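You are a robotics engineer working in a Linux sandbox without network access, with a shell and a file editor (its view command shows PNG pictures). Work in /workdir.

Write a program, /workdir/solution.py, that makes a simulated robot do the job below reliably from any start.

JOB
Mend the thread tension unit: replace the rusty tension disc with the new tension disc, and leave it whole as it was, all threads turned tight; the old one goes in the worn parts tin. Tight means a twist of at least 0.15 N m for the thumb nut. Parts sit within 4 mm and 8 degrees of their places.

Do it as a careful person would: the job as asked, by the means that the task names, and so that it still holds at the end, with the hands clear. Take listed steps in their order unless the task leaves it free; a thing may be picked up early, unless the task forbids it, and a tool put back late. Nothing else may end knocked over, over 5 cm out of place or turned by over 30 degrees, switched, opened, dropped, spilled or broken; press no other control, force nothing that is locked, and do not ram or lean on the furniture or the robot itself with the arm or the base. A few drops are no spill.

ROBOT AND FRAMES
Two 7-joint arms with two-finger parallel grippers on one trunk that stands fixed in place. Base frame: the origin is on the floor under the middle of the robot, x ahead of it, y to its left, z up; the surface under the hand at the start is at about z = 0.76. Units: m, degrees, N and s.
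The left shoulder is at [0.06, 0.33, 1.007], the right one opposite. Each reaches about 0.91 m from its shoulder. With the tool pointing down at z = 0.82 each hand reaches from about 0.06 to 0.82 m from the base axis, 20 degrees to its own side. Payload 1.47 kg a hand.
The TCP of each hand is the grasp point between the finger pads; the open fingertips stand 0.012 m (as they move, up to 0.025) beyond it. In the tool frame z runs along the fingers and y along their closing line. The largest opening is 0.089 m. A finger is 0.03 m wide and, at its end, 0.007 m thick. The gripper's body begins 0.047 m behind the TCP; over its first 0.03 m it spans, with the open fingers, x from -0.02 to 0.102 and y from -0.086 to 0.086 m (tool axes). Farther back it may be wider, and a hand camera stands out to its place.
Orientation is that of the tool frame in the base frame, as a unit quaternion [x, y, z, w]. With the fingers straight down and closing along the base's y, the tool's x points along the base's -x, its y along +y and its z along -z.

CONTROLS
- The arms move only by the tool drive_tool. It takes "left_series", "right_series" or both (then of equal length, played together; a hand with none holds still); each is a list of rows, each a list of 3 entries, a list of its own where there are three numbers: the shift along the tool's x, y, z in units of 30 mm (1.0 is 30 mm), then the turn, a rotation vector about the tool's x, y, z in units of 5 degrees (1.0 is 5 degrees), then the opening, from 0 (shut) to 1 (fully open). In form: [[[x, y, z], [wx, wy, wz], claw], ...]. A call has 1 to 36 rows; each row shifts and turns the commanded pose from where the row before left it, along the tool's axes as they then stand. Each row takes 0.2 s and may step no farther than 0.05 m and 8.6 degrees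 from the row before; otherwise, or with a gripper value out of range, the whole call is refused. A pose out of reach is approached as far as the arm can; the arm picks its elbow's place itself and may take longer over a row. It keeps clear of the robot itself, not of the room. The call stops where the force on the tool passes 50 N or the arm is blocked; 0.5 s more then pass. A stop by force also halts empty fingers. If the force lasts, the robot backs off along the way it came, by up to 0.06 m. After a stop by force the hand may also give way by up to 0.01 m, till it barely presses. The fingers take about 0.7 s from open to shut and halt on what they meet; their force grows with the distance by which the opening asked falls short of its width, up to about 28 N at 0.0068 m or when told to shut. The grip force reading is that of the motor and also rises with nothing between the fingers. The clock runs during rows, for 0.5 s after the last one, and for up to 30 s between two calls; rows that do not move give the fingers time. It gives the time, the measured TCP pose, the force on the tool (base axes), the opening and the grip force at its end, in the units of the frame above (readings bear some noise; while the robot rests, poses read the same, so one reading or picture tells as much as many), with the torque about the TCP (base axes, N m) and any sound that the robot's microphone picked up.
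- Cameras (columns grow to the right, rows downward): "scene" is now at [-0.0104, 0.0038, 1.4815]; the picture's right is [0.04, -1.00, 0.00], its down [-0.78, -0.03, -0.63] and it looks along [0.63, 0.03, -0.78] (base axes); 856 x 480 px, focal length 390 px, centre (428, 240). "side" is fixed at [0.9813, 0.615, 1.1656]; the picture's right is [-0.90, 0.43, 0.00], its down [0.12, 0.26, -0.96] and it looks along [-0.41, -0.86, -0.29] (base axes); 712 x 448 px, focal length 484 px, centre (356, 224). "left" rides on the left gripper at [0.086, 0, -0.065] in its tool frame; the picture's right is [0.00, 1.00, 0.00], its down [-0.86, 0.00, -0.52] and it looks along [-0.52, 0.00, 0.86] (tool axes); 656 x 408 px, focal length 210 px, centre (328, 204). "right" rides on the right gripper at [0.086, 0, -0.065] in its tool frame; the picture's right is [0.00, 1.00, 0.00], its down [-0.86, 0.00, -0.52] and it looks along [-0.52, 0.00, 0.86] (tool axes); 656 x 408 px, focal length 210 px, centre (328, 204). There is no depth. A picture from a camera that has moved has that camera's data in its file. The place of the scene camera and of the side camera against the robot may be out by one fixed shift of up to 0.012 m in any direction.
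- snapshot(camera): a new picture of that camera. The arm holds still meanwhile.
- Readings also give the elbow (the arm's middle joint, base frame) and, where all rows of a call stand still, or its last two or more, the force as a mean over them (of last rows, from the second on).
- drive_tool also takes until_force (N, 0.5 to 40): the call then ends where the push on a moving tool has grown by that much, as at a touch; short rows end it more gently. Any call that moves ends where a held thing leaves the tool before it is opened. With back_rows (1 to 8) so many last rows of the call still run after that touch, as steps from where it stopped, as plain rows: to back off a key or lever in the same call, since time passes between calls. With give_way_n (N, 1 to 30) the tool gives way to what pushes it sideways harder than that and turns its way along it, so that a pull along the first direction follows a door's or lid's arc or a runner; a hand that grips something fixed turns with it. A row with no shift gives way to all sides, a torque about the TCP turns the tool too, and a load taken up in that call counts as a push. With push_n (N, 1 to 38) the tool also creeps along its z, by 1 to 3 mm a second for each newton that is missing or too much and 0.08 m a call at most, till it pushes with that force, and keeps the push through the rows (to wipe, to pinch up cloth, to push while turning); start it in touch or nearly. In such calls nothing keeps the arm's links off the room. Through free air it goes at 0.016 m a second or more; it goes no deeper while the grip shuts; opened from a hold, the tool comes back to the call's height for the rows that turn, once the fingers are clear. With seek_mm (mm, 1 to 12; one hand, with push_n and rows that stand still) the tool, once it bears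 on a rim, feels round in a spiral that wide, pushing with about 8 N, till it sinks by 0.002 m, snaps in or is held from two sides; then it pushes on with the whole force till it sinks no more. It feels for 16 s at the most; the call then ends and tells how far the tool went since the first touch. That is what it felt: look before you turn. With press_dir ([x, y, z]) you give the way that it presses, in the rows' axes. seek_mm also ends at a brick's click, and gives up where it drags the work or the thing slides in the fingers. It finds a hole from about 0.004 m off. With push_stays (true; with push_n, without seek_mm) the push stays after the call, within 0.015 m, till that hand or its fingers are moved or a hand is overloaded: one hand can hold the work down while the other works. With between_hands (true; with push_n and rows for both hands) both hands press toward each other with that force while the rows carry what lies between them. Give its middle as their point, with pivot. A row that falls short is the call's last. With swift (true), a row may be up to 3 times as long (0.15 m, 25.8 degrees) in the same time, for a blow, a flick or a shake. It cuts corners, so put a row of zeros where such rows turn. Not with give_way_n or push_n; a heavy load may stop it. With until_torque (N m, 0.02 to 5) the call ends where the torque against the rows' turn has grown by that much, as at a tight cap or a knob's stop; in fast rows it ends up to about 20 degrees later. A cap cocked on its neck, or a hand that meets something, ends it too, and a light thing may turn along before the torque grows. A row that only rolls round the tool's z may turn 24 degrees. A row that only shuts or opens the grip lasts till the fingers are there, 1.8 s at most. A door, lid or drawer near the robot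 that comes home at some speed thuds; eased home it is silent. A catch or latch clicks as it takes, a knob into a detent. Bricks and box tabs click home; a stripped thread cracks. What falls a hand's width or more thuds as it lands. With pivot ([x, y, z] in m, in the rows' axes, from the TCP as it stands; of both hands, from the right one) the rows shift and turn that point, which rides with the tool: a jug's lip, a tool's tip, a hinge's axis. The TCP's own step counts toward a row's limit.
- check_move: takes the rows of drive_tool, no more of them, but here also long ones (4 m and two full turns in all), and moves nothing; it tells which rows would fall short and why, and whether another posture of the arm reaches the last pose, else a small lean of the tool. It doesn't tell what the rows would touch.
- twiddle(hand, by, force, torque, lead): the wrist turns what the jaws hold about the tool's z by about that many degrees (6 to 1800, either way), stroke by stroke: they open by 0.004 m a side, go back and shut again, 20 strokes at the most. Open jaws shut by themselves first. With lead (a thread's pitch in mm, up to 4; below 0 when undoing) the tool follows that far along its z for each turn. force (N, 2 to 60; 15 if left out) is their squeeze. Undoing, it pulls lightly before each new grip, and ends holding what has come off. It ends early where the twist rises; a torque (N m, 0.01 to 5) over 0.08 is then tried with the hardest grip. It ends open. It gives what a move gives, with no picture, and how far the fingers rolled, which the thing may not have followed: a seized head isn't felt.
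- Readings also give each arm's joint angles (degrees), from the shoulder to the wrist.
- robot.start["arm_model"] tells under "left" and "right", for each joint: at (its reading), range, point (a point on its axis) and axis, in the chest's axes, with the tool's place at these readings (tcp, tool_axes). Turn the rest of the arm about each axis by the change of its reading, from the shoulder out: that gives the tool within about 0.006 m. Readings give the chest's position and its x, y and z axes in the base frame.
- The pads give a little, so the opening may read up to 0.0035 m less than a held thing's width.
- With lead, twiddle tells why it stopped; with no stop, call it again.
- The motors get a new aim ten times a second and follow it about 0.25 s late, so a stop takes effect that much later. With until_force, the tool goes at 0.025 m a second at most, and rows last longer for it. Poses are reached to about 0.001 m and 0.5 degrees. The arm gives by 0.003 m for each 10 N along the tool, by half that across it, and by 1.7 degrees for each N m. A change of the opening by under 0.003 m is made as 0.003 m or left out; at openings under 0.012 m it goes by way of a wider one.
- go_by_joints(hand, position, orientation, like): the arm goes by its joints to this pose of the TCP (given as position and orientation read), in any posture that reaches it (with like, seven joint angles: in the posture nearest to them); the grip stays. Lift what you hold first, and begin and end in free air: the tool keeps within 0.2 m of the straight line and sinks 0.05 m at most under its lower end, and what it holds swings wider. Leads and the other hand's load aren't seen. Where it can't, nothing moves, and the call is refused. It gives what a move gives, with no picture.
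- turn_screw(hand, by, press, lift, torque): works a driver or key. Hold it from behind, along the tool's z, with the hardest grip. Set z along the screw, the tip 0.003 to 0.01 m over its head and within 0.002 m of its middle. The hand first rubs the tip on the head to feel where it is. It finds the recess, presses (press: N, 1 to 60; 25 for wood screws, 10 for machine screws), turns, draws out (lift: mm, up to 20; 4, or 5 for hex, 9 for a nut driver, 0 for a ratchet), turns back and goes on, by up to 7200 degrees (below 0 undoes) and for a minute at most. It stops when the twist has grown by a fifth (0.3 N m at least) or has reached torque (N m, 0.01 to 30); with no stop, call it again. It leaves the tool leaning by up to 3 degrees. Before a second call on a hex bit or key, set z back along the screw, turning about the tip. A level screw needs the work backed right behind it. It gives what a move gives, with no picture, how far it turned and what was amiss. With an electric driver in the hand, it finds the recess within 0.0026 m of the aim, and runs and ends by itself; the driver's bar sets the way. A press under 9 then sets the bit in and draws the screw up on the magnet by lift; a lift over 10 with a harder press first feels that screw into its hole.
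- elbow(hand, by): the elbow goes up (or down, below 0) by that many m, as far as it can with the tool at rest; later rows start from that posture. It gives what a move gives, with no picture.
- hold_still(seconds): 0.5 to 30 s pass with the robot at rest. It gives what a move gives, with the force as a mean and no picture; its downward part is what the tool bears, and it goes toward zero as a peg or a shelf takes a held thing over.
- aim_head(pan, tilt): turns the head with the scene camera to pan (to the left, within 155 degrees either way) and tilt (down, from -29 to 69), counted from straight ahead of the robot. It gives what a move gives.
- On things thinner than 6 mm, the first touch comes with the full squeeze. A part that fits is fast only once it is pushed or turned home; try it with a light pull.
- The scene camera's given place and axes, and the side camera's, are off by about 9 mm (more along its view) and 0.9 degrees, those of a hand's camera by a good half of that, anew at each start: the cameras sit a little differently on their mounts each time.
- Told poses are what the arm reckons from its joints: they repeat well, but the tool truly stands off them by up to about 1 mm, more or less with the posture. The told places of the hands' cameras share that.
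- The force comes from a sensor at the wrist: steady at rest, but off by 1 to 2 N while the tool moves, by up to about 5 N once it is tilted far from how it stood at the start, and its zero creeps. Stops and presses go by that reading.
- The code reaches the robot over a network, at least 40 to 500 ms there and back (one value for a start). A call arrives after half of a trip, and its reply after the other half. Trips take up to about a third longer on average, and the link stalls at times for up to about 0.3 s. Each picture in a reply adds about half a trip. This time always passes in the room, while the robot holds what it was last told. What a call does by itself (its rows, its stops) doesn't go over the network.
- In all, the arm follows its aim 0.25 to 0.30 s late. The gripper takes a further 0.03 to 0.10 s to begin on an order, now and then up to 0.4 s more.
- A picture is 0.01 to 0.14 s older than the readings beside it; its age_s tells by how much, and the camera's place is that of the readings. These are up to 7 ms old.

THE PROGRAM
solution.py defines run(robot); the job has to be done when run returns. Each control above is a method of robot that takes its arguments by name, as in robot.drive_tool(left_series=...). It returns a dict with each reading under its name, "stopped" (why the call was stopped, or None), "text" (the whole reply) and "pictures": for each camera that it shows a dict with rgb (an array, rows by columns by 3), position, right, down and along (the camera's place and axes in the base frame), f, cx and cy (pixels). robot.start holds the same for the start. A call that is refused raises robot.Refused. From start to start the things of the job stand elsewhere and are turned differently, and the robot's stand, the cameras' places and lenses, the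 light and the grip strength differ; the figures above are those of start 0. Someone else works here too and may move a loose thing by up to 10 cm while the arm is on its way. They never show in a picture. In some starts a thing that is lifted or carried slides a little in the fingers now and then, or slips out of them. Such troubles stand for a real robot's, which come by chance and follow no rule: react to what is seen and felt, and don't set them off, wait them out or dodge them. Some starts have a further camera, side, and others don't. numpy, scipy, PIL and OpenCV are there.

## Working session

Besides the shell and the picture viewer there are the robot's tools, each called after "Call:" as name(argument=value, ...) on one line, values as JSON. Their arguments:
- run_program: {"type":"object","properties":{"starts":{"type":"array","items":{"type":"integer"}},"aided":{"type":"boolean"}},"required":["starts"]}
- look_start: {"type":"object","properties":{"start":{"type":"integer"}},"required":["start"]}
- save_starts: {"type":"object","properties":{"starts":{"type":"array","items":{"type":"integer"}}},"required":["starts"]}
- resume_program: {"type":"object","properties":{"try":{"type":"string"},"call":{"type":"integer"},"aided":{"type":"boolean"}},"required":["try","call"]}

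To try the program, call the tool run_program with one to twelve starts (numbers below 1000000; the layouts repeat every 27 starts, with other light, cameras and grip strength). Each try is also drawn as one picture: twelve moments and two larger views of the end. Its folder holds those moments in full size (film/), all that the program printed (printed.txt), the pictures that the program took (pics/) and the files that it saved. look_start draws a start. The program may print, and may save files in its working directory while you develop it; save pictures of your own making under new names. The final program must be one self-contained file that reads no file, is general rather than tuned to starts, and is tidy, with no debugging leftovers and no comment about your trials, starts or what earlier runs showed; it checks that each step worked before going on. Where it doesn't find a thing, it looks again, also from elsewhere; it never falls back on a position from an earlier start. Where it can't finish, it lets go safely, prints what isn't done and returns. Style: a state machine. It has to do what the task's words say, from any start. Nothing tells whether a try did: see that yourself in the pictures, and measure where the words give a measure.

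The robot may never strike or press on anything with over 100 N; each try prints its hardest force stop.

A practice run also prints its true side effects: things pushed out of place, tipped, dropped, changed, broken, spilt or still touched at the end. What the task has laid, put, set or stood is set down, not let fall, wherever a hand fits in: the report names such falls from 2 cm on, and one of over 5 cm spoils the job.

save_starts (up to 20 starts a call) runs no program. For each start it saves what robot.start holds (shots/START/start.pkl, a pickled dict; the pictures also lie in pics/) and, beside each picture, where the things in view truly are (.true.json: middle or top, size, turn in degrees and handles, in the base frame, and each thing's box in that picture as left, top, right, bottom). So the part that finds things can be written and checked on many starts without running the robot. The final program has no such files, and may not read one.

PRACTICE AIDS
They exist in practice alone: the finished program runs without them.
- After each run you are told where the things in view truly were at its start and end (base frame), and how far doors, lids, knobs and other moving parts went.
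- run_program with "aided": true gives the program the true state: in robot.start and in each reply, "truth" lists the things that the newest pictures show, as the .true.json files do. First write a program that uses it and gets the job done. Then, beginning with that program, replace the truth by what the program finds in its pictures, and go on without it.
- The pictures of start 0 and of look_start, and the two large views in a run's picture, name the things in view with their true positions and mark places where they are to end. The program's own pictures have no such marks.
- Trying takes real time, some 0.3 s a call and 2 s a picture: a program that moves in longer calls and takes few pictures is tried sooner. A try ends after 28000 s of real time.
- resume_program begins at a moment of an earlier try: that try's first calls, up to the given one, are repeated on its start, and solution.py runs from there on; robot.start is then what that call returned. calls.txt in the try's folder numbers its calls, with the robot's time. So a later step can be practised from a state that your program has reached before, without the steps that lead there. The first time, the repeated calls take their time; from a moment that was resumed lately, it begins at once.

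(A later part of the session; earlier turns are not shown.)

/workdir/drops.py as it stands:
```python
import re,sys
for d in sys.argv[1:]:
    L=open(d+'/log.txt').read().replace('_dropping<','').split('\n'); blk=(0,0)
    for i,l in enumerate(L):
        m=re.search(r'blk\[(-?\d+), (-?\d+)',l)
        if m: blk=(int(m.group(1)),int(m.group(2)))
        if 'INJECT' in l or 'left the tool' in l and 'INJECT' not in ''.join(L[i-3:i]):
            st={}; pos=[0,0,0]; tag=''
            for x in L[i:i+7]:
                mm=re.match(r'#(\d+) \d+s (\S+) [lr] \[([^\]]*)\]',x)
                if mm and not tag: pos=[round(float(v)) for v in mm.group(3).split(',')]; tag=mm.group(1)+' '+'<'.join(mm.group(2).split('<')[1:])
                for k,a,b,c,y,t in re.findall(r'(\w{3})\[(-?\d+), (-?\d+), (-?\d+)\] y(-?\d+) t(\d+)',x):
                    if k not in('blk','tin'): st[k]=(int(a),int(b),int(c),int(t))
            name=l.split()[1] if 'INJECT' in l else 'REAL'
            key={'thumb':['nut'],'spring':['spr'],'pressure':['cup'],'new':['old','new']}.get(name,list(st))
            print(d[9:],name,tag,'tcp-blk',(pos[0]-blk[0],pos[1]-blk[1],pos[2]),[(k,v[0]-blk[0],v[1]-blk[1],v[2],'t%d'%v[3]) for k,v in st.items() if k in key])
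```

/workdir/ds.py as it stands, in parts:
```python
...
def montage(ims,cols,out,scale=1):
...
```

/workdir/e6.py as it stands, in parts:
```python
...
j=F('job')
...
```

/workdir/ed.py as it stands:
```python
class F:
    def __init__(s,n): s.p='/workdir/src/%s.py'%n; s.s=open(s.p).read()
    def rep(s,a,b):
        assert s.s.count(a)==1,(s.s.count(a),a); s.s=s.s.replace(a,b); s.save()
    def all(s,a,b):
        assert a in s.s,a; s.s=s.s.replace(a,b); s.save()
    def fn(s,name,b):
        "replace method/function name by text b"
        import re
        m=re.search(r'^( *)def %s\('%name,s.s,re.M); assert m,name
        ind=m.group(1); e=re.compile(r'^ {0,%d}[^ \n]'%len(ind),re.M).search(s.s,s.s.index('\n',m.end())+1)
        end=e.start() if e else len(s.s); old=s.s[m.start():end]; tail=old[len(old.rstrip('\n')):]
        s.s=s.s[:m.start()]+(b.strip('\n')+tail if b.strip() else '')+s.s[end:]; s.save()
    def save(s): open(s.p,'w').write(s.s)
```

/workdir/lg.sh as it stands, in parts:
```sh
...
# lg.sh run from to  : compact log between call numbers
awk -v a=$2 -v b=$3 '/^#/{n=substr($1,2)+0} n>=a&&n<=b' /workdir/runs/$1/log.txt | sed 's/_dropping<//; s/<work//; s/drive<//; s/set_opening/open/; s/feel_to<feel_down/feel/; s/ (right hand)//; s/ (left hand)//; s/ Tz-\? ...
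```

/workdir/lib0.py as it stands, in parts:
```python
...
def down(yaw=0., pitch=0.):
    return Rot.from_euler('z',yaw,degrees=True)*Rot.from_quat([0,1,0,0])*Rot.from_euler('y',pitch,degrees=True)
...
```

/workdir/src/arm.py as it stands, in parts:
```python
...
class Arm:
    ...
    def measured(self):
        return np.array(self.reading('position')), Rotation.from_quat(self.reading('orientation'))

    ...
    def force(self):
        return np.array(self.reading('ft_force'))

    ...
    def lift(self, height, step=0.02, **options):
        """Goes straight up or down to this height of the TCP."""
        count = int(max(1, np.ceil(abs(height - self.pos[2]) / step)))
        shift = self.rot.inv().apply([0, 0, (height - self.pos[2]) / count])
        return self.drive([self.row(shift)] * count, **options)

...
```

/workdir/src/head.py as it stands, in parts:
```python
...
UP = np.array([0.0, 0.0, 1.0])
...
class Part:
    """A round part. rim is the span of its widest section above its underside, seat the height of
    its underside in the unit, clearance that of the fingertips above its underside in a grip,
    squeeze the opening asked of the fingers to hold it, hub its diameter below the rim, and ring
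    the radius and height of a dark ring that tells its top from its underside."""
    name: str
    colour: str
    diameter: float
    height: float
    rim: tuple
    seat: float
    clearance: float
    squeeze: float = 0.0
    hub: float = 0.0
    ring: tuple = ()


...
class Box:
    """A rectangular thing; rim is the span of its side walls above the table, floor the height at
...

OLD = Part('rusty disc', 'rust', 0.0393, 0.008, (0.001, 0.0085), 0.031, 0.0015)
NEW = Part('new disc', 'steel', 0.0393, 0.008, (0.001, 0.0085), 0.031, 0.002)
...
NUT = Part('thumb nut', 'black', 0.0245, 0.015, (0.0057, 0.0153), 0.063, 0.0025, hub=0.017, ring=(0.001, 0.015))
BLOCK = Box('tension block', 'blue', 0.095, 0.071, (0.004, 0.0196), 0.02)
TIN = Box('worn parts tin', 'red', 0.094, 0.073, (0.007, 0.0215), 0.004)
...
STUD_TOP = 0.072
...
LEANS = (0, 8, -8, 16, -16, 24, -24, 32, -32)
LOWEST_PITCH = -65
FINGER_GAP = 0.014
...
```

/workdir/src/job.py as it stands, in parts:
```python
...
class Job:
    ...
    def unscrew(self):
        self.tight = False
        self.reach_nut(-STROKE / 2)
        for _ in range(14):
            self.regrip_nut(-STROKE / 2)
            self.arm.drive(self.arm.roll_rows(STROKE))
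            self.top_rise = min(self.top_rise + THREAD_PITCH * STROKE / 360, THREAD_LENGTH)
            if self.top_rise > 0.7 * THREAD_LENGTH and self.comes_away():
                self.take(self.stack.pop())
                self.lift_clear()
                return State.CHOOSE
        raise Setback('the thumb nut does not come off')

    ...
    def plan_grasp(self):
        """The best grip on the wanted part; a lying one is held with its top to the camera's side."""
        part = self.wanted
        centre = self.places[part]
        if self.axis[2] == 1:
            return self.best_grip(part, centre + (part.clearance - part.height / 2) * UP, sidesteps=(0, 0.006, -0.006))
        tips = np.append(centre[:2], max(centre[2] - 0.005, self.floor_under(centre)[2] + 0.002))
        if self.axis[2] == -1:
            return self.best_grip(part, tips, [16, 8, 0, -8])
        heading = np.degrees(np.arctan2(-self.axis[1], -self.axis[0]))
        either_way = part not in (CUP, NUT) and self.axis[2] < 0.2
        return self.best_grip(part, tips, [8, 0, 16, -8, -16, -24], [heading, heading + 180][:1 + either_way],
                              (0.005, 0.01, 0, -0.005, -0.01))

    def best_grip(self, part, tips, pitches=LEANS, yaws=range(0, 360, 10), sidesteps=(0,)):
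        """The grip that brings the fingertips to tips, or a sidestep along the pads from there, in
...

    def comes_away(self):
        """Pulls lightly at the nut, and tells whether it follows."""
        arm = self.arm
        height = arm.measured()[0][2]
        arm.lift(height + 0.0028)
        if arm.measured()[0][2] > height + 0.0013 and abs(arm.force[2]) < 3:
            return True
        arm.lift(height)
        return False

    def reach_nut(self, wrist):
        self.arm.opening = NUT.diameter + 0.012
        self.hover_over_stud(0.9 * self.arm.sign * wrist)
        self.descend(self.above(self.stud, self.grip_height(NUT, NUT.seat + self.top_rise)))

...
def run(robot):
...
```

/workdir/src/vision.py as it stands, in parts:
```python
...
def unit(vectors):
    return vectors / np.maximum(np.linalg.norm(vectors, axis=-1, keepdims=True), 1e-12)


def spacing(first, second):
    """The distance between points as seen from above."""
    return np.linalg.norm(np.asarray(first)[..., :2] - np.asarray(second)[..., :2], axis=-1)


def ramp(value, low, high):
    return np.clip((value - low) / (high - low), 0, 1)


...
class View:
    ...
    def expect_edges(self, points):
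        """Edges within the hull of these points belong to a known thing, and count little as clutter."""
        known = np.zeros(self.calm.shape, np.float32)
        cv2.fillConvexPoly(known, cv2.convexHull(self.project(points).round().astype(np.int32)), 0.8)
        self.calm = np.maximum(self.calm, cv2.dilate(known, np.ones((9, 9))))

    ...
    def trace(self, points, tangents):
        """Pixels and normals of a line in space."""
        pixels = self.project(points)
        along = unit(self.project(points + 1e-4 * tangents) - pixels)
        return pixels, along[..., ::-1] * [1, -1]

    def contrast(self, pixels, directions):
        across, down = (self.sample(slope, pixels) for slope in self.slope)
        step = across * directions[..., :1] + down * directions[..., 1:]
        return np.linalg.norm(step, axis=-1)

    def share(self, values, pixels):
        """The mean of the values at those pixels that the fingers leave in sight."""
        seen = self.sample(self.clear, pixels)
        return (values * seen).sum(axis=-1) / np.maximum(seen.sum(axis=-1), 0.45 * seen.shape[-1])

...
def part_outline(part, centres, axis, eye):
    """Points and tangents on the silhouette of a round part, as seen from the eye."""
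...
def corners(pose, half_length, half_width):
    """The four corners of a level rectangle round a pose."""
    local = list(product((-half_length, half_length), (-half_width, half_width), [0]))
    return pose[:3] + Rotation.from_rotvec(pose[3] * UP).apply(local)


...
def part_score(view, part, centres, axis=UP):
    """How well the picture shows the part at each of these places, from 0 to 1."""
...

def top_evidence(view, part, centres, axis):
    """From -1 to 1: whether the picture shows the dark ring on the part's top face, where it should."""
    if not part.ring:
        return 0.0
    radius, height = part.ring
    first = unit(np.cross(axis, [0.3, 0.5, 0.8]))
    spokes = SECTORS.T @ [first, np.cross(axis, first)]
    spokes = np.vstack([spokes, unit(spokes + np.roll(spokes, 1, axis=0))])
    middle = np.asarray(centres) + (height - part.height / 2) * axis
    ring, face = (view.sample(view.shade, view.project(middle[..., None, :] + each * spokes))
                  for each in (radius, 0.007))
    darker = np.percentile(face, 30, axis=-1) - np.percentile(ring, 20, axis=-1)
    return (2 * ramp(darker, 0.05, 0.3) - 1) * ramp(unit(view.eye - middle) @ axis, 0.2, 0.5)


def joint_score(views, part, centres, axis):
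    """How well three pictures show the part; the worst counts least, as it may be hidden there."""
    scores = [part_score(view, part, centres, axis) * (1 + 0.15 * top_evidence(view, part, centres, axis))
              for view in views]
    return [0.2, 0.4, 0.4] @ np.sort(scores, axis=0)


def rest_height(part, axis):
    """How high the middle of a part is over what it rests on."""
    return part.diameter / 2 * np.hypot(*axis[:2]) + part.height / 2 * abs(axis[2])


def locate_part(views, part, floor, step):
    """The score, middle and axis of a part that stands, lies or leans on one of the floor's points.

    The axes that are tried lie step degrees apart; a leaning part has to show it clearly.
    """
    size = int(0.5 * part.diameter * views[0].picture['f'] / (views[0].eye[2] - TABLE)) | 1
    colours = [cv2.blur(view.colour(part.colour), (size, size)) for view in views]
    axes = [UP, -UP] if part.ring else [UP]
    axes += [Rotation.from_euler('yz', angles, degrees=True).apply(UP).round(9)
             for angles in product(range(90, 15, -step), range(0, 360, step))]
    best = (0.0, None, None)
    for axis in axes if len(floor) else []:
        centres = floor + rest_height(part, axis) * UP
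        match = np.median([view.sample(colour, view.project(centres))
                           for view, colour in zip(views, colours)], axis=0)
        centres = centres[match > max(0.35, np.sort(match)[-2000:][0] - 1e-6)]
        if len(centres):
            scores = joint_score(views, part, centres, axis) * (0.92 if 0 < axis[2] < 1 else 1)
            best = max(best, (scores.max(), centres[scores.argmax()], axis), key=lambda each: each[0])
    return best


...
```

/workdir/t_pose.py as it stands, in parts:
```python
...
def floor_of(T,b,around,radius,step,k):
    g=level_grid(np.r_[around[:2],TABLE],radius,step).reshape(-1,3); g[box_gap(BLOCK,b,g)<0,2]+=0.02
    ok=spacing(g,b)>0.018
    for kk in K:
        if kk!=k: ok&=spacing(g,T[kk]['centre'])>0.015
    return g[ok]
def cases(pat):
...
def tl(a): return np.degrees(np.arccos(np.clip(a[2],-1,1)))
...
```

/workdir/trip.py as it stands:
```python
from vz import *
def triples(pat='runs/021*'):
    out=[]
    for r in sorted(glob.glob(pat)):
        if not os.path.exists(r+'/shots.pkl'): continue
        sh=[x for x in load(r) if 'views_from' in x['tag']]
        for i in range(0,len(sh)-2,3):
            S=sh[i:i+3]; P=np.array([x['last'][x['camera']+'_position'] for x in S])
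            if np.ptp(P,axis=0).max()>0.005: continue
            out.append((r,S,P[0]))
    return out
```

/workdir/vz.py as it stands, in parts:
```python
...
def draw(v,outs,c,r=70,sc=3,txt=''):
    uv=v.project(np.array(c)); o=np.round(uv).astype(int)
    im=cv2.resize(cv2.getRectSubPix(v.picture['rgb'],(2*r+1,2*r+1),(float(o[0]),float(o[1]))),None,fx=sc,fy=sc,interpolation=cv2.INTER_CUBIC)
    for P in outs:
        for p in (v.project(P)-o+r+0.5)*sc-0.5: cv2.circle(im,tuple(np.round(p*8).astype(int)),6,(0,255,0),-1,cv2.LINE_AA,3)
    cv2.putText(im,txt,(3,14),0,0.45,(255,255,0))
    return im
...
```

```bash
cd /workdir; cat src/toss_test.py; cat > /tmp/a.py <<'E'
import sys; sys.path.insert(0,'/workdir')
from t_pose import *
ims=[]; cnt={}
for r,S,T,k,part,c,vs,b,P in cases('runs/02[0123]*'):
    if k not in('old','new') or spacing(c,P)>0.04: continue
    key=(k,T[k]['tilt']>90); 
    if 20<T[k]['tilt']<160 or cnt.get(key,0)>=4 or (r,key) in cnt: continue
    cnt[key]=cnt.get(key,0)+1; cnt[r,key]=1
    for v in vs[:2]: ims.append(draw(v,[],c,r=36,sc=3,txt='%s t%d'%(r[5:],T[k]['tilt'])))
montage(ims,6,'/tmp/m.png')
E
python3 /tmp/a.py; grep -l "new\[[^]]*\] y-\?[0-9]* t1[5-8][0-9]" runs/*/log.txt
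```

```text
MOST_STEPS=300
_put=Job.put_aside; _disc=Job.discard; _search=Job.search; _rng=None; _count={}; _lies={}
def _toss(self,orig):
    global _rng
    if _rng is None: _rng=np.random.default_rng(int(abs(sum(self.robot.start['right_position']))*1e4)+TOSS_SEED)
    part=self.held
    if self.tilt or _count.get(part,0)>=TOSSES.get(part.name,0): return orig(self)
    _count[part]=_count.get(part,0)+1
    for _ in range(200):
        a=_rng.uniform(0,2*np.pi); p=self.stud+_rng.uniform(0.06,0.1)*np.array([np.cos(a),np.sin(a),0])
        if self.map.at(self.map.berth,p)>0.1 and spacing(p,self.arm.shoulder)<0.68 and all(spacing(p,q)>0.05 for _,q in self.loose_parts(part)): break
    pitch=_rng.uniform(-68,-40) if part in(SPRING,NUT) else _rng.uniform(-80,-60)
    g=self.best_grip(part,p+0.025*UP,[pitch])
    self.hover(Grip(g.point,g.yaw,0)); self.go(self.arm.pos,pitch=pitch)
    self.arm.feel_down(self.level+(0.03 if part is NUT else 0.045),2)
    log('   TOSS',part.name)
    self.arm.set_opening(part.diameter+0.01)
    raise Setback('tossed')
def _lie(self):
    r=_search(self); part=self.wanted
    if part in(CUP,NUT,OLD) and not self.discarded and _lies.get(part,0)<LIES and self.axis[2]==1 and _rng.random()<0.7:
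        _lies[part]=_lies.get(part,0)+1; self.axis=-UP; self.grip=self.plan_grasp(); log('   LIE'); return State.GRASP
    return r
Job.put_aside=lambda s:_toss(s,_put)
Job.discard=lambda s:_toss(s,_disc)
Job.search=_lie
_pick=Job.pick
Job.pick=lambda s: (s.withdraw(),State.DONE)[1] if s.discarded and STOP_EARLY else _pick(s)
TOSS_SEED=0; LIES=1; STOP_EARLY=True
TOSSES={'spring':1,'pressure disc':1,'rusty disc':1,'thumb nut':1}
```

View /tmp/m.png

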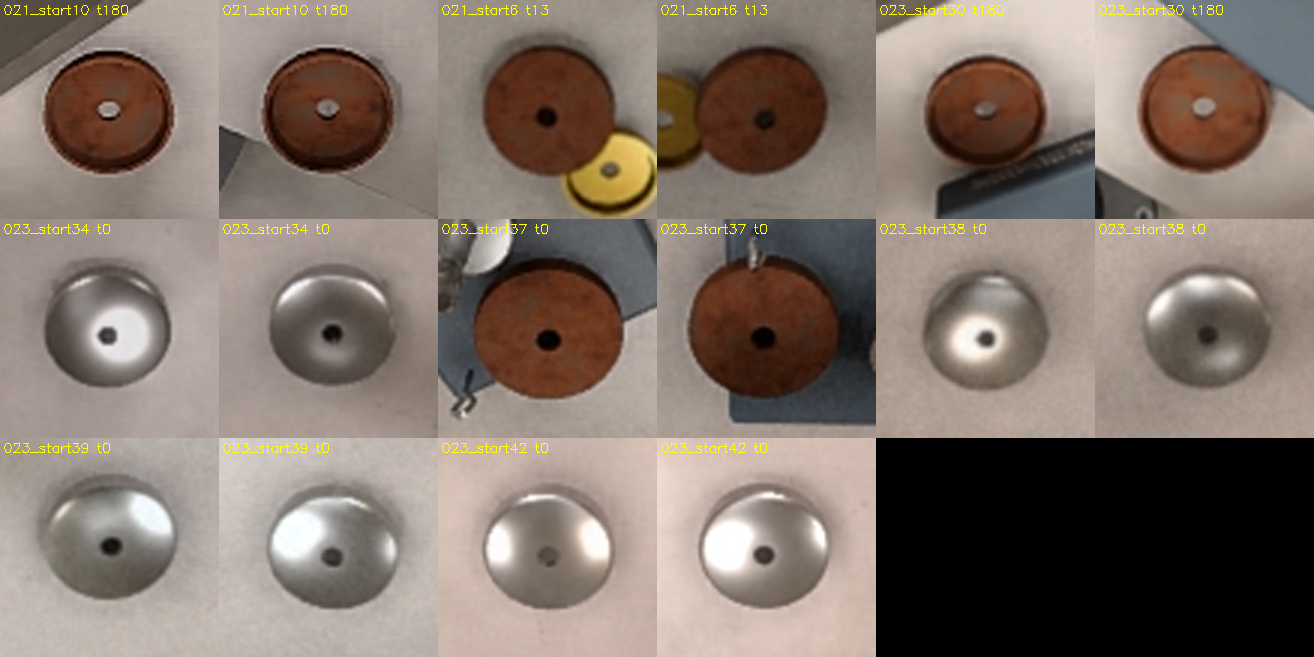

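```bash
cd /workdir; python3 ev.py runs/020* runs/021* | cut -c1-150; python3 - <<'E'
import re,glob
# final resting tilt after every real or injected drop
from collections import Counter
C=Counter()
import subprocess
o=subprocess.run('python3 drops.py runs/017* runs/018* runs/019* runs/022* runs/023*',shell=True,capture_output=True,text=True).stdout
for l in o.split('\n'):
    for k,x,y,z,t in re.findall(r"\('(\w+)', (-?\d+), (-?\d+), (-?\d+), 't(\d+)'\)",l):
        if int(z)<800 and abs(int(x))+abs(int(y))>15: t=int(t); C[k,'up' if t<10 else 'down' if t>170 else 'side' if 80<t<100 else 'lean']+=1
print(sorted(C.items()))
E
```

```text
== 020_start0 
[Errno 2] No such file or directory: 'runs/020_start0/shots.pkl'
== 021_start0 Stopped: the pressure disc is nowhere to be seen. Not done: put the rusty disc in the tin, fit the new disc, fit the pressure disc, fit 
  55 TOSS thumb nut
  57 recover
  66 nut r0.61 e2 c0.63 [-1, -1, 0] tilt 18 true 34 z771 blk d64
  72 LIE
  92 nut r0.86 e1 c0.82 [0, 0, 1] tilt 2 true 0 z767 blk d109
  106 TOSS spring
  108 recover
  124 spr r0.82 e2 c0.78 [-2, 0, 1] tilt 87 true 90 z767 blk d109
  150 spr r0.82 e3 c0.78 [-1, 1, -1] tilt 2 true 180 z770 blk d138
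  170 TOSS pressure disc
  172 recover
  181 cup r0.00 
  187 cup r0.00 
  193 cup r0.00 
  199 cup r0.00 
  205 cup r0.00 
  211 cup r0.00 
  217 cup r0.00 
== 021_start1 Stopped: the thumb nut is nowhere to be seen. Not done: put the rusty disc in the tin, fit the new disc, fit the pressure disc, fit the 
  57 TOSS thumb nut
  59 recover
  68 nut r0.61 e0 c0.55 [2, 1, 3] tilt 41 true 0 z767 blk d61
  74 nut r0.32 e141
  80 nut r0.28 e40
  86 nut r0.28 e217
  92 nut r0.30 e103
  98 nut r0.00 
  104 nut r0.38 e12
  110 nut r0.32 e363
== 021_start10 The tension unit is mended.
  56 TOSS thumb nut
  58 recover
  74 nut r0.60 e4 c0.62 [0, 0, -1] tilt 31 true 90 z773 blk d63
  85 recover
  104 TOSS spring
  106 recover
  115 spr r0.73 e1 c0.70 [0, 0, 1] tilt 89 true 90 z767 blk d121
  140 spr r0.83 e0 c0.86 [0, 0, -1] tilt 2 true 0 z770 blk d124
  161 TOSS pressure disc
  163 recover
  174 cup r0.78 e0 c0.70 [-1, 0, 0] tilt 15 true 0 z764 blk d70
  180 LIE
  202 cup r0.93 e1 c0.87 [0, 0, -1] tilt 16 true 0 z764 blk d127
  216 TOSS rusty disc
  218 recover
  227 old r0.86 e0 c0.85 [0, 0, 2] tilt 175 true 180 z764 blk d110
  233 LIE
  253 old r0.92 e0 c0.90 [0, 0, 2] tilt 175 true 180 z764 blk d174
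== 021_start4 The tension unit is mended.
  57 TOSS thumb nut
  59 recover
  70 nut r0.67 e5 c0.73 [-1, -2, 0] tilt 1 true 0 z767 blk d57
  76 LIE
  83 recover
  102 TOSS spring
  104 recover
  115 spr r0.79 e1 c0.65 [-2, -2, 0] tilt 89 true 90 z767 blk d70
  128 recover
  149 TOSS pressure disc
  151 recover
  160 cup r0.75 e3 c0.71 [0, -1, 0] tilt 12 true 0 z764 blk d74
  186 recover
== 021_start6 The tension unit is mended.
  55 TOSS thumb nut
  57 recover
  66 nut r0.84 e1 c0.83 [-1, 0, 1] tilt 9 true 0 z767 blk d83
  72 LIE
  92 nut r0.85 e2 c0.80 [-2, 1, -2] tilt 48 true 90 z773 blk d115
  103 recover
  111 nut r0.86 e1 c0.78 [-1, 1, -1] tilt 40 true 90 z773 blk d114
  136 nut r0.88 e6 c0.80 [-1, 0, 0] tilt 0 true 0 z767 blk d97
  150 TOSS spring
  152 recover
  168 spr r0.84 e0 c0.77 [0, 0, 1] tilt 98 true 90 z767 blk d94
  193 spr r0.81 e4 c0.77 [0, 0, 2] tilt 176 true 180 z770 blk d129
  210 TOSS pressure disc
  212 recover
  228 cup r0.92 e0 c0.86 [0, 1, -1] tilt 6 true 0 z764 blk d157
  234 LIE
  256 cup r0.92 e1 c0.85 [0, 1, -1] tilt 17 true 0 z764 blk d119
  270 TOSS rusty disc
  272 recover
  281 old r0.76 e1 c0.70 [-1, 1, 0] tilt 15 true 13 z768 blk d101
  287 LIE
  307 old r0.80 e1 c0.81 [-1, 0, 1] tilt 91 true 90 z780 blk d122
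  333 old r0.93 e0 c0.90 [-1, 1, 1] tilt 175 true 0 z764 blk d122
== 021_start8 IndexError: index 0 is out of bounds for axis 0 with size 0
  55 TOSS thumb nut
  57 recover
  66 nut r0.62 e1 c0.66 [1, 0, 4] tilt 44 true 0 z767 blk d65
  92 nut r0.91 e1 c0.86 [0, 1, 1] tilt 21 true 0 z767 blk d119
  106 TOSS spring
  108 recover
  117 spr r0.44 e764
  123 spr r0.51 e754 c0.36 [113, 159, 759] tilt 38 true 90 z7 blk d104
  129 spr r0.41 e764
  135 spr r0.42 e765
  141 spr r0.41 e764
  147 Traceback (most recent call last):
  147 IndexError: index 0 is out of bounds for axis 0 with size 0
[(('cup', 'side'), 1), (('cup', 'up'), 11), (('new', 'up'), 8), (('nut', 'down'), 2), (('nut', 'side'), 3), (('nut', 'up'), 13), (('old', 'down'), 4), (('old', 'lean'), 1), (('old', 'up'), 5), (('spr', 'down'), 4), (('spr', 'side'), 3), (('spr', 'up'), 11)]
```

```bash
cd /workdir; cat > t_flip.py <<'E'
from t_pose import *
ang=np.radians(np.arange(0,360,20)); sp=np.c_[np.cos(ang),np.sin(ang),0*ang]
MARK={'nut':((0.0105,0.015),(0.0075,0.015)),'cup':((0.003,0.001),(0.003,0.008)),'old':((0.003,0.008),(0.003,0.001)),'new':((0.003,0.008),(0.003,0.001))}
cnt={}
for r,S,T,k,part,c,vs,b,P in cases('runs/02[0123]*'):
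    if k=='spr' or 20<T[k]['tilt']<160 or spacing(c,P)>0.05: continue
    cnt[r,k,T[k]['tilt']>90]=cnt.get((r,k,T[k]['tilt']>90),0)+1
    if cnt[r,k,T[k]['tilt']>90]>2: continue
    fl=floor_of(T,b,c,0.004,0.001,k); o=[]
    cs=fl+rest_height(part,UP)*UP; sc=[0.2,0.4,0.4]@np.sort([part_score(v,part,cs) for v in vs],axis=0); p=cs[sc.argmax()]
    for rr,h in MARK[k]:
        m=p+(h-part.height/2)*UP; e=[]
        for v in vs:
            px,n=v.trace(m+rr*sp,np.cross(UP,sp)); e.append(np.mean(v.contrast(px,n)-v.contrast(px,n[:,::-1]*[1,-1])))
        o.append('%4d %s'%(1000*np.mean(e),(1000*np.array(e)).astype(int)))
    print(k,'T%-3d'%T[k]['tilt'],'%-18s'%(r[5:]+' %d'%S[-1]['n']),'%.2f'%sc.max(),' | '.join(o))
E
python3 t_flip.py | sort
```

```text
cup T0   021_start10 180    0.72   75 [ 24 153  49] |   72 [113  67  36]
cup T0   021_start10 208    0.89   72 [-36  80 173] |   60 [172  39 -31]
cup T0   021_start4 166     0.74   89 [ 29   7 230] |   57 [103 116 -48]
cup T0   021_start6 262     0.86  102 [ 36 175  96] |   47 [145 -17  13]
cup T0   021_start6 287     0.71   62 [154  61 -27] |   25 [-28 -38 143]
cup T0   022_start28 131    0.80   64 [111  40  40] |   82 [  5 124 118]
cup T0   022_start48 139    0.86  119 [181 101  76] |   60 [11 92 76]
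cup T0   023_start35 145    0.87  131 [229 110  53] |   32 [-32  35  95]
cup T0   023_start35 163    0.84  136 [241  92  75] |   30 [-37  73  55]
cup T0   023_start42 187    0.59   57 [-32  21 182] |   38 [107  54 -46]
cup T0   023_start44 117    0.82  142 [ 64 110 251] |   38 [109  47 -41]
cup T0   023_start45 203    0.67  111 [268  20  45] |   55 [-44 156  54]
new T0   023_start34 164    0.84  165 [262 120 112] |  -29 [-45 -16 -25]
new T0   023_start38 147    0.86  133 [114 109 176] |  -15 [  4 -12 -38]
new T0   023_start39 140    0.78   79 [ 82  31 126] |   21 [-23  -1  89]
new T0   023_start42 126    0.82  106 [ 28  92 197] |  -15 [ -7  -9 -29]
new T0   023_start42 145    0.82  116 [ 45 181 123] |  -25 [-11 -37 -28]
new T0   023_start44 193    0.75  240 [287 119 313] |  -50 [-51 -26 -73]
nut T0   021_start0 98      0.82   51 [56 69 28] |    0 [0 0 0]
nut T0   021_start1 74      0.59   71 [ 37 117  61] |   12 [22  7  7]
nut T0   021_start4 76      0.73   53 [43 88 27] |    0 [1 0 1]
nut T0   021_start6 142     0.81   55 [78 29 58] |    0 [0 2 1]
nut T0   021_start6 72      0.84   57 [43 47 82] |    2 [3 2 1]
nut T0   021_start8 72      0.65   59 [15 77 84] |    0 [-1 -1  0]
nut T0   021_start8 98      0.86   69 [105  21  81] |    0 [-1  4 -1]
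nut T0   023_start34 234    0.87   52 [50 51 55] |    0 [0 2 0]
nut T0   023_start34 71     0.87   61 [68 94 21] |    1 [2 0 0]
nut T0   023_start35 145    0.86   60 [38 66 75] |    3 [4 7 0]
nut T0   023_start36 68     0.74   75 [ 76  43 107] |    0 [1 1 0]
nut T0   023_start36 94     0.87   63 [46 82 61] |    0 [ 4 -1  0]
nut T0   023_start38 257    0.82   72 [ 66 106  44] |    0 [ 0 -3  2]
nut T0   023_start38 71     0.84   63 [66 68 54] |    0 [0 2 0]
nut T0   023_start39 92     0.87   68 [112  61  30] |    0 [ 1 -1  1]
nut T0   023_start44 193    0.69   44 [17 58 56] |   -1 [-3  0  0]
nut T0   023_start44 71     0.84   58 [68 40 66] |    1 [0 1 2]
nut T0   023_start45 394    0.87   59 [60 80 37] |    0 [ 0  0 -1]
nut T0   023_start45 68     0.78   59 [26 82 68] |   -1 [-4  0  1]
nut T180 023_start45 279    0.85  134 [160 109 134] |   17 [10 29 13]
nut T180 023_start45 309    0.87  119 [155  63 140] |   21 [ 9 34 20]
old T0   021_start6 339     0.91   84 [121  43  88] |  -19 [-36   0 -22]
old T0   023_start37 111    0.73  116 [ 75 186  87] |  -20 [ -6 -50  -6]
old T0   023_start37 137    0.72  145 [232  90 113] |  -22 [-39  -8 -19]
old T13  021_start6 287     0.66  -17 [-30  -2 -20] |    4 [3 9 0]
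old T180 021_start10 233    0.86   27 [11 10 60] |  123 [143 136  90]
old T180 021_start10 259    0.90   19 [ 6 52 -1] |  119 [146  55 154]
old T180 023_start30 238    0.75   10 [12 -2 20] |  108 [ 41 187  95]
old T180 023_start30 267    0.75   11 [ 74 -32  -7] |   99 [ 26 199  73]
```

```bash
cd /workdir; cat > t_flip.py <<'E'
from t_pose import *
ang=np.radians(np.arange(0,360,20)); sp=np.c_[np.cos(ang),np.sin(ang),0*ang]
hs=np.arange(-0.001,0.011,0.001); rs=(0.0025,0.003,0.0035,0.004); A={}
for r,S,T,k,part,c,vs,b,P in cases('runs/02[0123]*'):
    if k in('spr','nut') or 10<T[k]['tilt']<170 or spacing(c,P)>0.03 or len(A.get((k,T[k]['tilt']>90),[]))>7: continue
    fl=floor_of(T,b,c,0.004,0.001,k); o=[]
    cs=fl+rest_height(part,UP)*UP; sc=[0.2,0.4,0.4]@np.sort([part_score(v,part,cs) for v in vs],axis=0); p=cs[sc.argmax()]
    for rr,h in product(rs,hs):
        m=p+(h-part.height/2)*UP; e=[]
        for v in vs:
            px,n=v.trace(m+rr*sp,np.cross(UP,sp)); e.append(np.mean(v.contrast(px,n)-v.contrast(px,n[:,::-1]*[1,-1])))
        o.append(1000*np.mean(e))
    A.setdefault((k,T[k]['tilt']>90),[]).append(np.reshape(o,(len(rs),-1)))
print(hs*1000)
for k in A: print(k,len(A[k])); print(np.mean(A[k],0).astype(int))
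E
python3 t_flip.py
```

```text
[-1.  0.  1.  2.  3.  4.  5.  6.  7.  8.  9. 10.]
('cup', False) 8
[[ 16  48  84 118 143 154 145 118  80  42   9 -15]
 [ 23  60  98 133 159 169 159 132  94  55  20  -7]
 [ 34  70 105 137 158 166 157 134 102  66  31   3]
 [ 45  76 105 129 143 148 142 126 101  72  42  15]]
('old', True) 4
[[ -7  33  88 144 183 190 156 102  46   1 -25 -32]
 [  3  52 112 169 206 206 173 119  65  17 -20 -39]
 [ 24  72 123 167 190 189 166 128  82  34  -5 -35]
 [ 46  84 117 137 146 147 140 120  89  50  11 -19]]
('old', False) 8
[[  6   0 -11 -25 -36 -39 -23  14  71 126 165 176]
 [  4  -5 -19 -34 -43 -38 -13  26  74 122 162 180]
 [  0 -13 -27 -39 -41 -26   2  36  71 107 139 155]
 [ -7 -21 -34 -39 -31  -9  15  41  65  87 103 109]]
('new', False) 6
[[  4  -1 -11 -19 -22 -12  10  48  93 135 163 166]
 [ -1 -10 -19 -23 -20  -5  23  60 101 140 166 168]
 [ -8 -17 -24 -22 -13   8  36  67  99 127 146 147]
 [-14 -22 -23 -17   0  21  45  68  89 103 110 111]]
```

```bash
cd /workdir; cat > /tmp/e.py <<'E'
import sys; sys.path.insert(0,'/workdir')
from ed import F
h=F('head'); v=F('vision'); j=F('job')
h.rep('''    squeeze the opening asked of the fingers to hold it, hub its diameter below the rim, and ring
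    the radius and height of a dark ring that tells its top from its underside."""''','''    squeeze the opening asked of the fingers to hold it, and hub its diameter below the rim. ends
    gives the radius and height of a round edge that shows when it is upright, and when upside down."""''')
h.rep("    ring: tuple = ()\n","    ends: tuple = ()\n")
s=h.s; a=s.index("OLD = Part("); b=s.index("BLOCK = Box(")
h.s=s[:a]+'''DOME, DISH = (0.003, 0.01), (0.003, 0.0037)
OLD = Part('rusty disc', 'rust', 0.0393, 0.008, (0.001, 0.0085), 0.031, 0.0015)
NEW = Part('new disc', 'steel', 0.0393, 0.008, (0.001, 0.0085), 0.031, 0.002, ends=(DOME, DISH))
CUP = Part('pressure disc', 'brass', 0.0305, 0.008, (0.003, 0.0097), 0.039, 0.0025, ends=(DISH, DOME))
SPRING = Part('spring', 'coil', 0.0133, 0.021, (0.001, 0.022), 0.042, 0.008, squeeze=0.009)
NUT = Part('thumb nut', 'black', 0.0245, 0.015, (0.0057, 0.0153), 0.063, 0.0025, hub=0.017,
           ends=((0.0113, 0.015), (0.0075, 0.015)))
'''+s[b:]; h.save()
h.rep("LOWEST_PITCH = -65","LOWEST_PITCH = -70")
v.fn('top_evidence','''
def end_evidence(view, part, centres, axis):
    """From -1 to 1: whether the end that faces the camera looks like the other end, or as it should."""
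    if not part.ends:
        return 0.0
    sight = unit(view.eye - centres)
    slant = sight @ axis
    facing = np.multiply.outer(np.sign(slant), axis)[..., None, :]
    toward = unit(sight - np.multiply.outer(slant, axis))[..., None, :]
    angle = np.radians(np.linspace(-80, 80, 9))[:, None]
    spokes = np.cos(angle) * toward + np.sin(angle) * np.cross(facing, toward)
    sharpness = []
    for radius, height in part.ends:
        pixels, normals = view.trace(centres[..., None, :] + (height - part.height / 2) * facing + radius * spokes,
                                     np.cross(facing, spokes))
        edge = view.contrast(pixels, normals) - view.contrast(pixels, normals[..., ::-1] * [1, -1])
        sharpness.append(np.maximum(view.share(edge, pixels), 0))
    top, underside = sharpness
    return np.sign(slant) * ramp(np.abs(slant), 0.2, 0.5) * (top - underside) / (top + underside + 0.02)
''')
v.all('top_evidence','end_evidence')
v.rep("[UP, -UP] if part.ring else [UP]","[UP, -UP] if part.ends else [UP]")
j.rep("return self.best_grip(part, tips, [16, 8, 0, -8])","return self.best_grip(part, tips, [30, 24, 16, 8], sidesteps=(-0.003,))")
j.rep("either_way = part not in (CUP, NUT) and self.axis[2] < 0.2","either_way = not part.ends and self.axis[2] < 0.2")
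j.fn('comes_away','''
    def comes_away(self):
        """Pulls lightly at the nut, and tells whether it follows."""
        arm = self.arm
        height = arm.measured()[0][2]
        for _ in range(3):
            arm.lift(height + 0.0028)
            if arm.measured()[0][2] > height + 0.0013 and abs(arm.force[2]) < 3:
                return True
            if arm.force[2] < -1.2:
                break
        arm.lift(height)
        return False
''')
E
python3 /tmp/e.py; cat > t_flip.py <<'E'
from t_pose import *
from dataclasses import replace
K['old']=replace(OLD,ends=NEW.ends); cnt={}
for r,S,T,k,part,c,vs,b,P in cases('runs/02[0123]*'):
    if k=='spr' or spacing(c,P)>0.04: continue
    cnt[r,k,T[k]['tilt']]=cnt.get((r,k,T[k]['tilt']),0)+1
    if cnt[r,k,T[k]['tilt']]>1+(T[k]['tilt']>20): continue
    foot=corners(b,0.0475,0.0355)
    for v in vs: v.expect_edges(np.vstack([foot,foot+0.02*UP,b[:3]+STUD_TOP*UP]))
    fl=floor_of(T,b,c,0.008,0.001,k); t=time.time()
    s,p,a=locate_part(vs,part,fl,18); t=time.time()-t
    a2=-a; s2=joint_score(vs,part,fl+rest_height(part,a2)*UP,a2).max()
    print(k,'T%-3d'%T[k]['tilt'],'%-18s'%(r[5:]+' %d'%S[-1]['n']),'%.2f (flipped %.2f) tilt %d'%(s,s2,tl(a)),(1000*(p-c)).round(),'%.1fs'%t,'  <<<<' if abs(tl(a)-T[k]['tilt'])>20 else '',flush=True)
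E
timeout 570 python3 t_flip.py > /tmp/o.txt; sort /tmp/o.txt; grep -h "comes_away<unscrew" runs/022*/log.txt | sed 's/_dropping<//; s/drive<//' | awk '{for(i=1;i<=NF;i++){if($i~/^F\[/) f=$(i+2)}; printf "%s ",f}'
```

```text
cup T0   021_start10 180    0.93 (flipped 0.64) tilt 0 [-1.  0.  0.] 2.4s 
cup T0   021_start4 166     0.90 (flipped 0.69) tilt 0 [-1. -1.  0.] 2.4s 
cup T0   021_start6 262     0.97 (flipped 0.72) tilt 0 [-1.  0.  0.] 2.4s 
cup T0   022_start28 131    0.91 (flipped 0.64) tilt 0 [0. 0. 0.] 2.4s 
cup T0   022_start48 139    0.98 (flipped 0.69) tilt 0 [0. 1. 0.] 2.4s 
cup T0   023_start35 145    0.99 (flipped 0.72) tilt 0 [-1. -2.  0.] 2.3s 
cup T0   023_start42 187    0.89 (flipped 0.63) tilt 0 [2. 1. 0.] 2.4s 
cup T0   023_start44 117    0.93 (flipped 0.73) tilt 0 [ 1. -1.  0.] 2.5s 
cup T0   023_start45 203    0.76 (flipped 0.61) tilt 0 [-1. -2.  0.] 2.4s 
new T0   023_start34 164    0.95 (flipped 0.74) tilt 0 [1. 0. 0.] 2.5s 
new T0   023_start38 147    0.94 (flipped 0.79) tilt 0 [1. 0. 0.] 2.5s 
new T0   023_start39 140    0.84 (flipped 0.73) tilt 0 [-2. -2.  0.] 2.6s 
new T0   023_start42 126    0.90 (flipped 0.72) tilt 0 [1. 0. 0.] 2.5s 
new T0   023_start44 193    0.83 (flipped 0.70) tilt 0 [1. 1. 0.] 2.6s 
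nut T0   021_start0 98      0.91 (flipped 0.60) tilt 0 [0. 0. 0.] 2.5s 
nut T0   021_start1 74      0.76 (flipped 0.59) tilt 0 [-1. -1.  0.] 2.5s 
nut T0   021_start4 76      0.93 (flipped 0.58) tilt 0 [-1. -2.  0.] 2.5s 
nut T0   021_start6 72      0.94 (flipped 0.60) tilt 0 [0. 0. 0.] 2.5s 
nut T0   021_start8 72      0.85 (flipped 0.59) tilt 0 [1. 2. 0.] 2.4s 
nut T0   023_start34 71     0.97 (flipped 0.60) tilt 0 [1. 0. 0.] 2.5s 
nut T0   023_start36 68     0.87 (flipped 0.60) tilt 0 [ 0. -2.  0.] 2.5s 
nut T0   023_start38 71     0.94 (flipped 0.57) tilt 0 [1. 1. 0.] 2.3s 
nut T0   023_start39 92     0.97 (flipped 0.58) tilt 0 [-1.  0.  0.] 2.6s 
nut T0   023_start44 71     0.92 (flipped 0.57) tilt 0 [0. 0. 0.] 2.5s 
nut T0   023_start45 68     0.90 (flipped 0.64) tilt 0 [-1. -2.  0.] 2.5s 
nut T180 023_start45 279    0.87 (flipped 0.82) tilt 0 [ 0. -2.  0.] 2.6s   <<<<
nut T180 023_start45 309    0.87 (flipped 0.82) tilt 0 [ 0. -2.  0.] 2.5s   <<<<
nut T34  021_start0 72      0.76 (flipped 0.64) tilt 0 [-1.  0. -4.] 2.5s   <<<<
nut T90  021_start10 80     0.70 (flipped 0.59) tilt 18 [ 1. -1. -2.] 2.4s   <<<<
nut T90  021_start6 117     0.79 (flipped 0.52) tilt 0 [-2. -1. -6.] 2.5s   <<<<
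nut T90  021_start6 98      0.79 (flipped 0.55) tilt 0 [-2.  0. -6.] 2.5s   <<<<
nut T90  023_start42 242    0.63 (flipped 0.54) tilt 36 [ 1. -1.  0.] 2.5s   <<<<
nut T95  023_start38 311    0.63 (flipped 0.53) tilt 18 [ 0.  0. -2.] 2.5s   <<<<
old T0   021_start6 339     1.01 (flipped 0.85) tilt 0 [-1.  0.  0.] 2.5s 
old T0   023_start37 111    0.98 (flipped 0.75) tilt 0 [0. 1. 0.] 2.3s 
old T13  021_start6 287     0.70 (flipped 0.55) tilt 0 [-1.  1. -4.] 2.5s 
old T180 021_start10 233    0.93 (flipped 0.75) tilt 180 [0. 0. 0.] 2.5s 
old T180 021_start10 259    0.99 (flipped 0.78) tilt 180 [0. 0. 0.] 2.5s 
old T180 023_start30 238    0.92 (flipped 0.74) tilt 180 [0. 0. 0.] 2.5s 
old T180 023_start30 267    0.95 (flipped 0.74) tilt 180 [0. 0. 0.] 2.4s 
old T90  021_start6 313     0.81 (flipped 0.75) tilt 90 [-1.  0. -0.] 2.3s 
-3.5] -0.8] -4.3] 0.3] -0.2] -3.6] 0.2] -4.0] 0.0] -0.2] -4.1] 0.4] -3.1] 0.3] -0.3] -4.3] -0.1] -2.9] 0.5] -0.1] -2.5] -0.2] -3.5] 0.2] -0.6] -3.8] -0.2] -3.2] 0.0] 0.6] -4.1] 0.2] -4.2] -0.2] -0.1] -5.7] -0.2] -4.6] 0.2] -0.1] -2.3] 0.0] -2.0] 0.9] -0.4] 0.8] 0.0] -3.6] 0.0] -4.3] 0.0] -0.4] -4.1] -0.1] -5.4] -1.7] 0.0] -4.6] 0.0] -3.9] -0.1] -0.2] 
```

```bash
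cd /workdir; cat > t_nut2.py <<'E'
from t_pose import *
ims=[]
for r,S,T,k,part,c,vs,b,P in cases('runs/02[0123]*'):
    if k!='nut' or spacing(c,P)>0.04 or T[k]['tilt']<20: continue
    foot=corners(b,0.0475,0.0355)
    for v in vs: v.expect_edges(np.vstack([foot,foot+0.02*UP,b[:3]+STUD_TOP*UP]))
    fl=floor_of(T,b,c,0.006,0.001,k); o=[]
    for t in sorted({0,T[k]['tilt']}):
        best=(0,)
        for az in range(0,360,10) if 0<t<180 else [0]:
            a=Rotation.from_euler('yz',[t,az],degrees=True).apply(UP); cs=fl+rest_height(part,a)*UP
            if t==T[k]['tilt']: cs=cs*[1,1,0]+c*UP
            sc=[0.2,0.4,0.4]@np.sort([part_score(v,part,cs,a) for v in vs],axis=0)
            if sc.max()>best[0]: best=(sc.max(),cs[sc.argmax()],a,az)
        s,p,a,az=best
        o.append('t%d az%d raw %.2f %s ev %s'%(t,az,s,np.round([part_score(v,part,p,a) for v in vs],2),np.round([end_evidence(v,part,p,a) for v in vs],1)))
        for v in vs:
            im=draw(v,[part_outline(part,p,a,v.eye)[0]],c,r=26,sc=4,txt='%s t%d'%(r[5:],t)); ims.append((255*np.clip(im/255.,0,1)**0.6).astype('u1'))
    print(r[5:],S[-1]['n'],'T%d'%T[k]['tilt'],' | '.join(o))
montage(ims[:42],6,'/tmp/m.png')
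E
python3 t_nut2.py
```

```text
021_start0 72 T34 t0 az0 raw 0.69 [0.51 0.71 0.77] ev [0.7 0.6 0.7] | t34 az80 raw 0.76 [0.51 0.78 0.86] ev [0.4 0.5 0.8]
021_start10 80 T90 t0 az0 raw 0.62 [0.4  0.61 0.73] ev [0.4 0.5 0.8] | t90 az350 raw 0.73 [0.67 0.59 0.87] ev [0.  0.  0.1]
021_start6 98 T90 t0 az0 raw 0.72 [0.84 0.73 0.44] ev [ 0.8  0.8 -0. ] | t90 az220 raw 0.83 [0.8  0.86 0.8 ] ev [ 0.2 -0.   0. ]
021_start6 117 T90 t0 az0 raw 0.72 [0.47 0.76 0.81] ev [-0.3  0.8  0.7] | t90 az230 raw 0.82 [0.77 0.86 0.81] ev [ 0.  -0.   0.3]
023_start38 311 T95 t0 az0 raw 0.55 [0.53 0.67 0.35] ev [0.1 0.  0.7] | t95 az150 raw 0.65 [0.6  0.78 0.51] ev [0.  0.3 0. ]
023_start42 242 T90 t0 az0 raw 0.56 [0.65 0.51 0.49] ev [0.4 0.5 0.6] | t90 az130 raw 0.60 [0.66 0.5  0.58] ev [0.1 0.6 0.1]
023_start45 279 T180 t0 az0 raw 0.85 [0.82 0.81 0.9 ] ev [ 0.3 -0.2  0.2] | t180 az0 raw 0.79 [0.86 0.77 0.67] ev [-0.2  0.1 -0.4]
023_start45 309 T180 t0 az0 raw 0.87 [0.81 0.83 0.93] ev [ 0.1 -0.1  0.2] | t180 az0 raw 0.75 [0.75 0.59 0.83] ev [-0.   0.1 -0.1]
023_start45 367 T180 t0 az0 raw 0.88 [0.89 0.82 0.9 ] ev [ 0.2 -0.3  0.4] | t180 az0 raw 0.76 [0.76 0.59 0.85] ev [-0.2  0.  -0.3]
```

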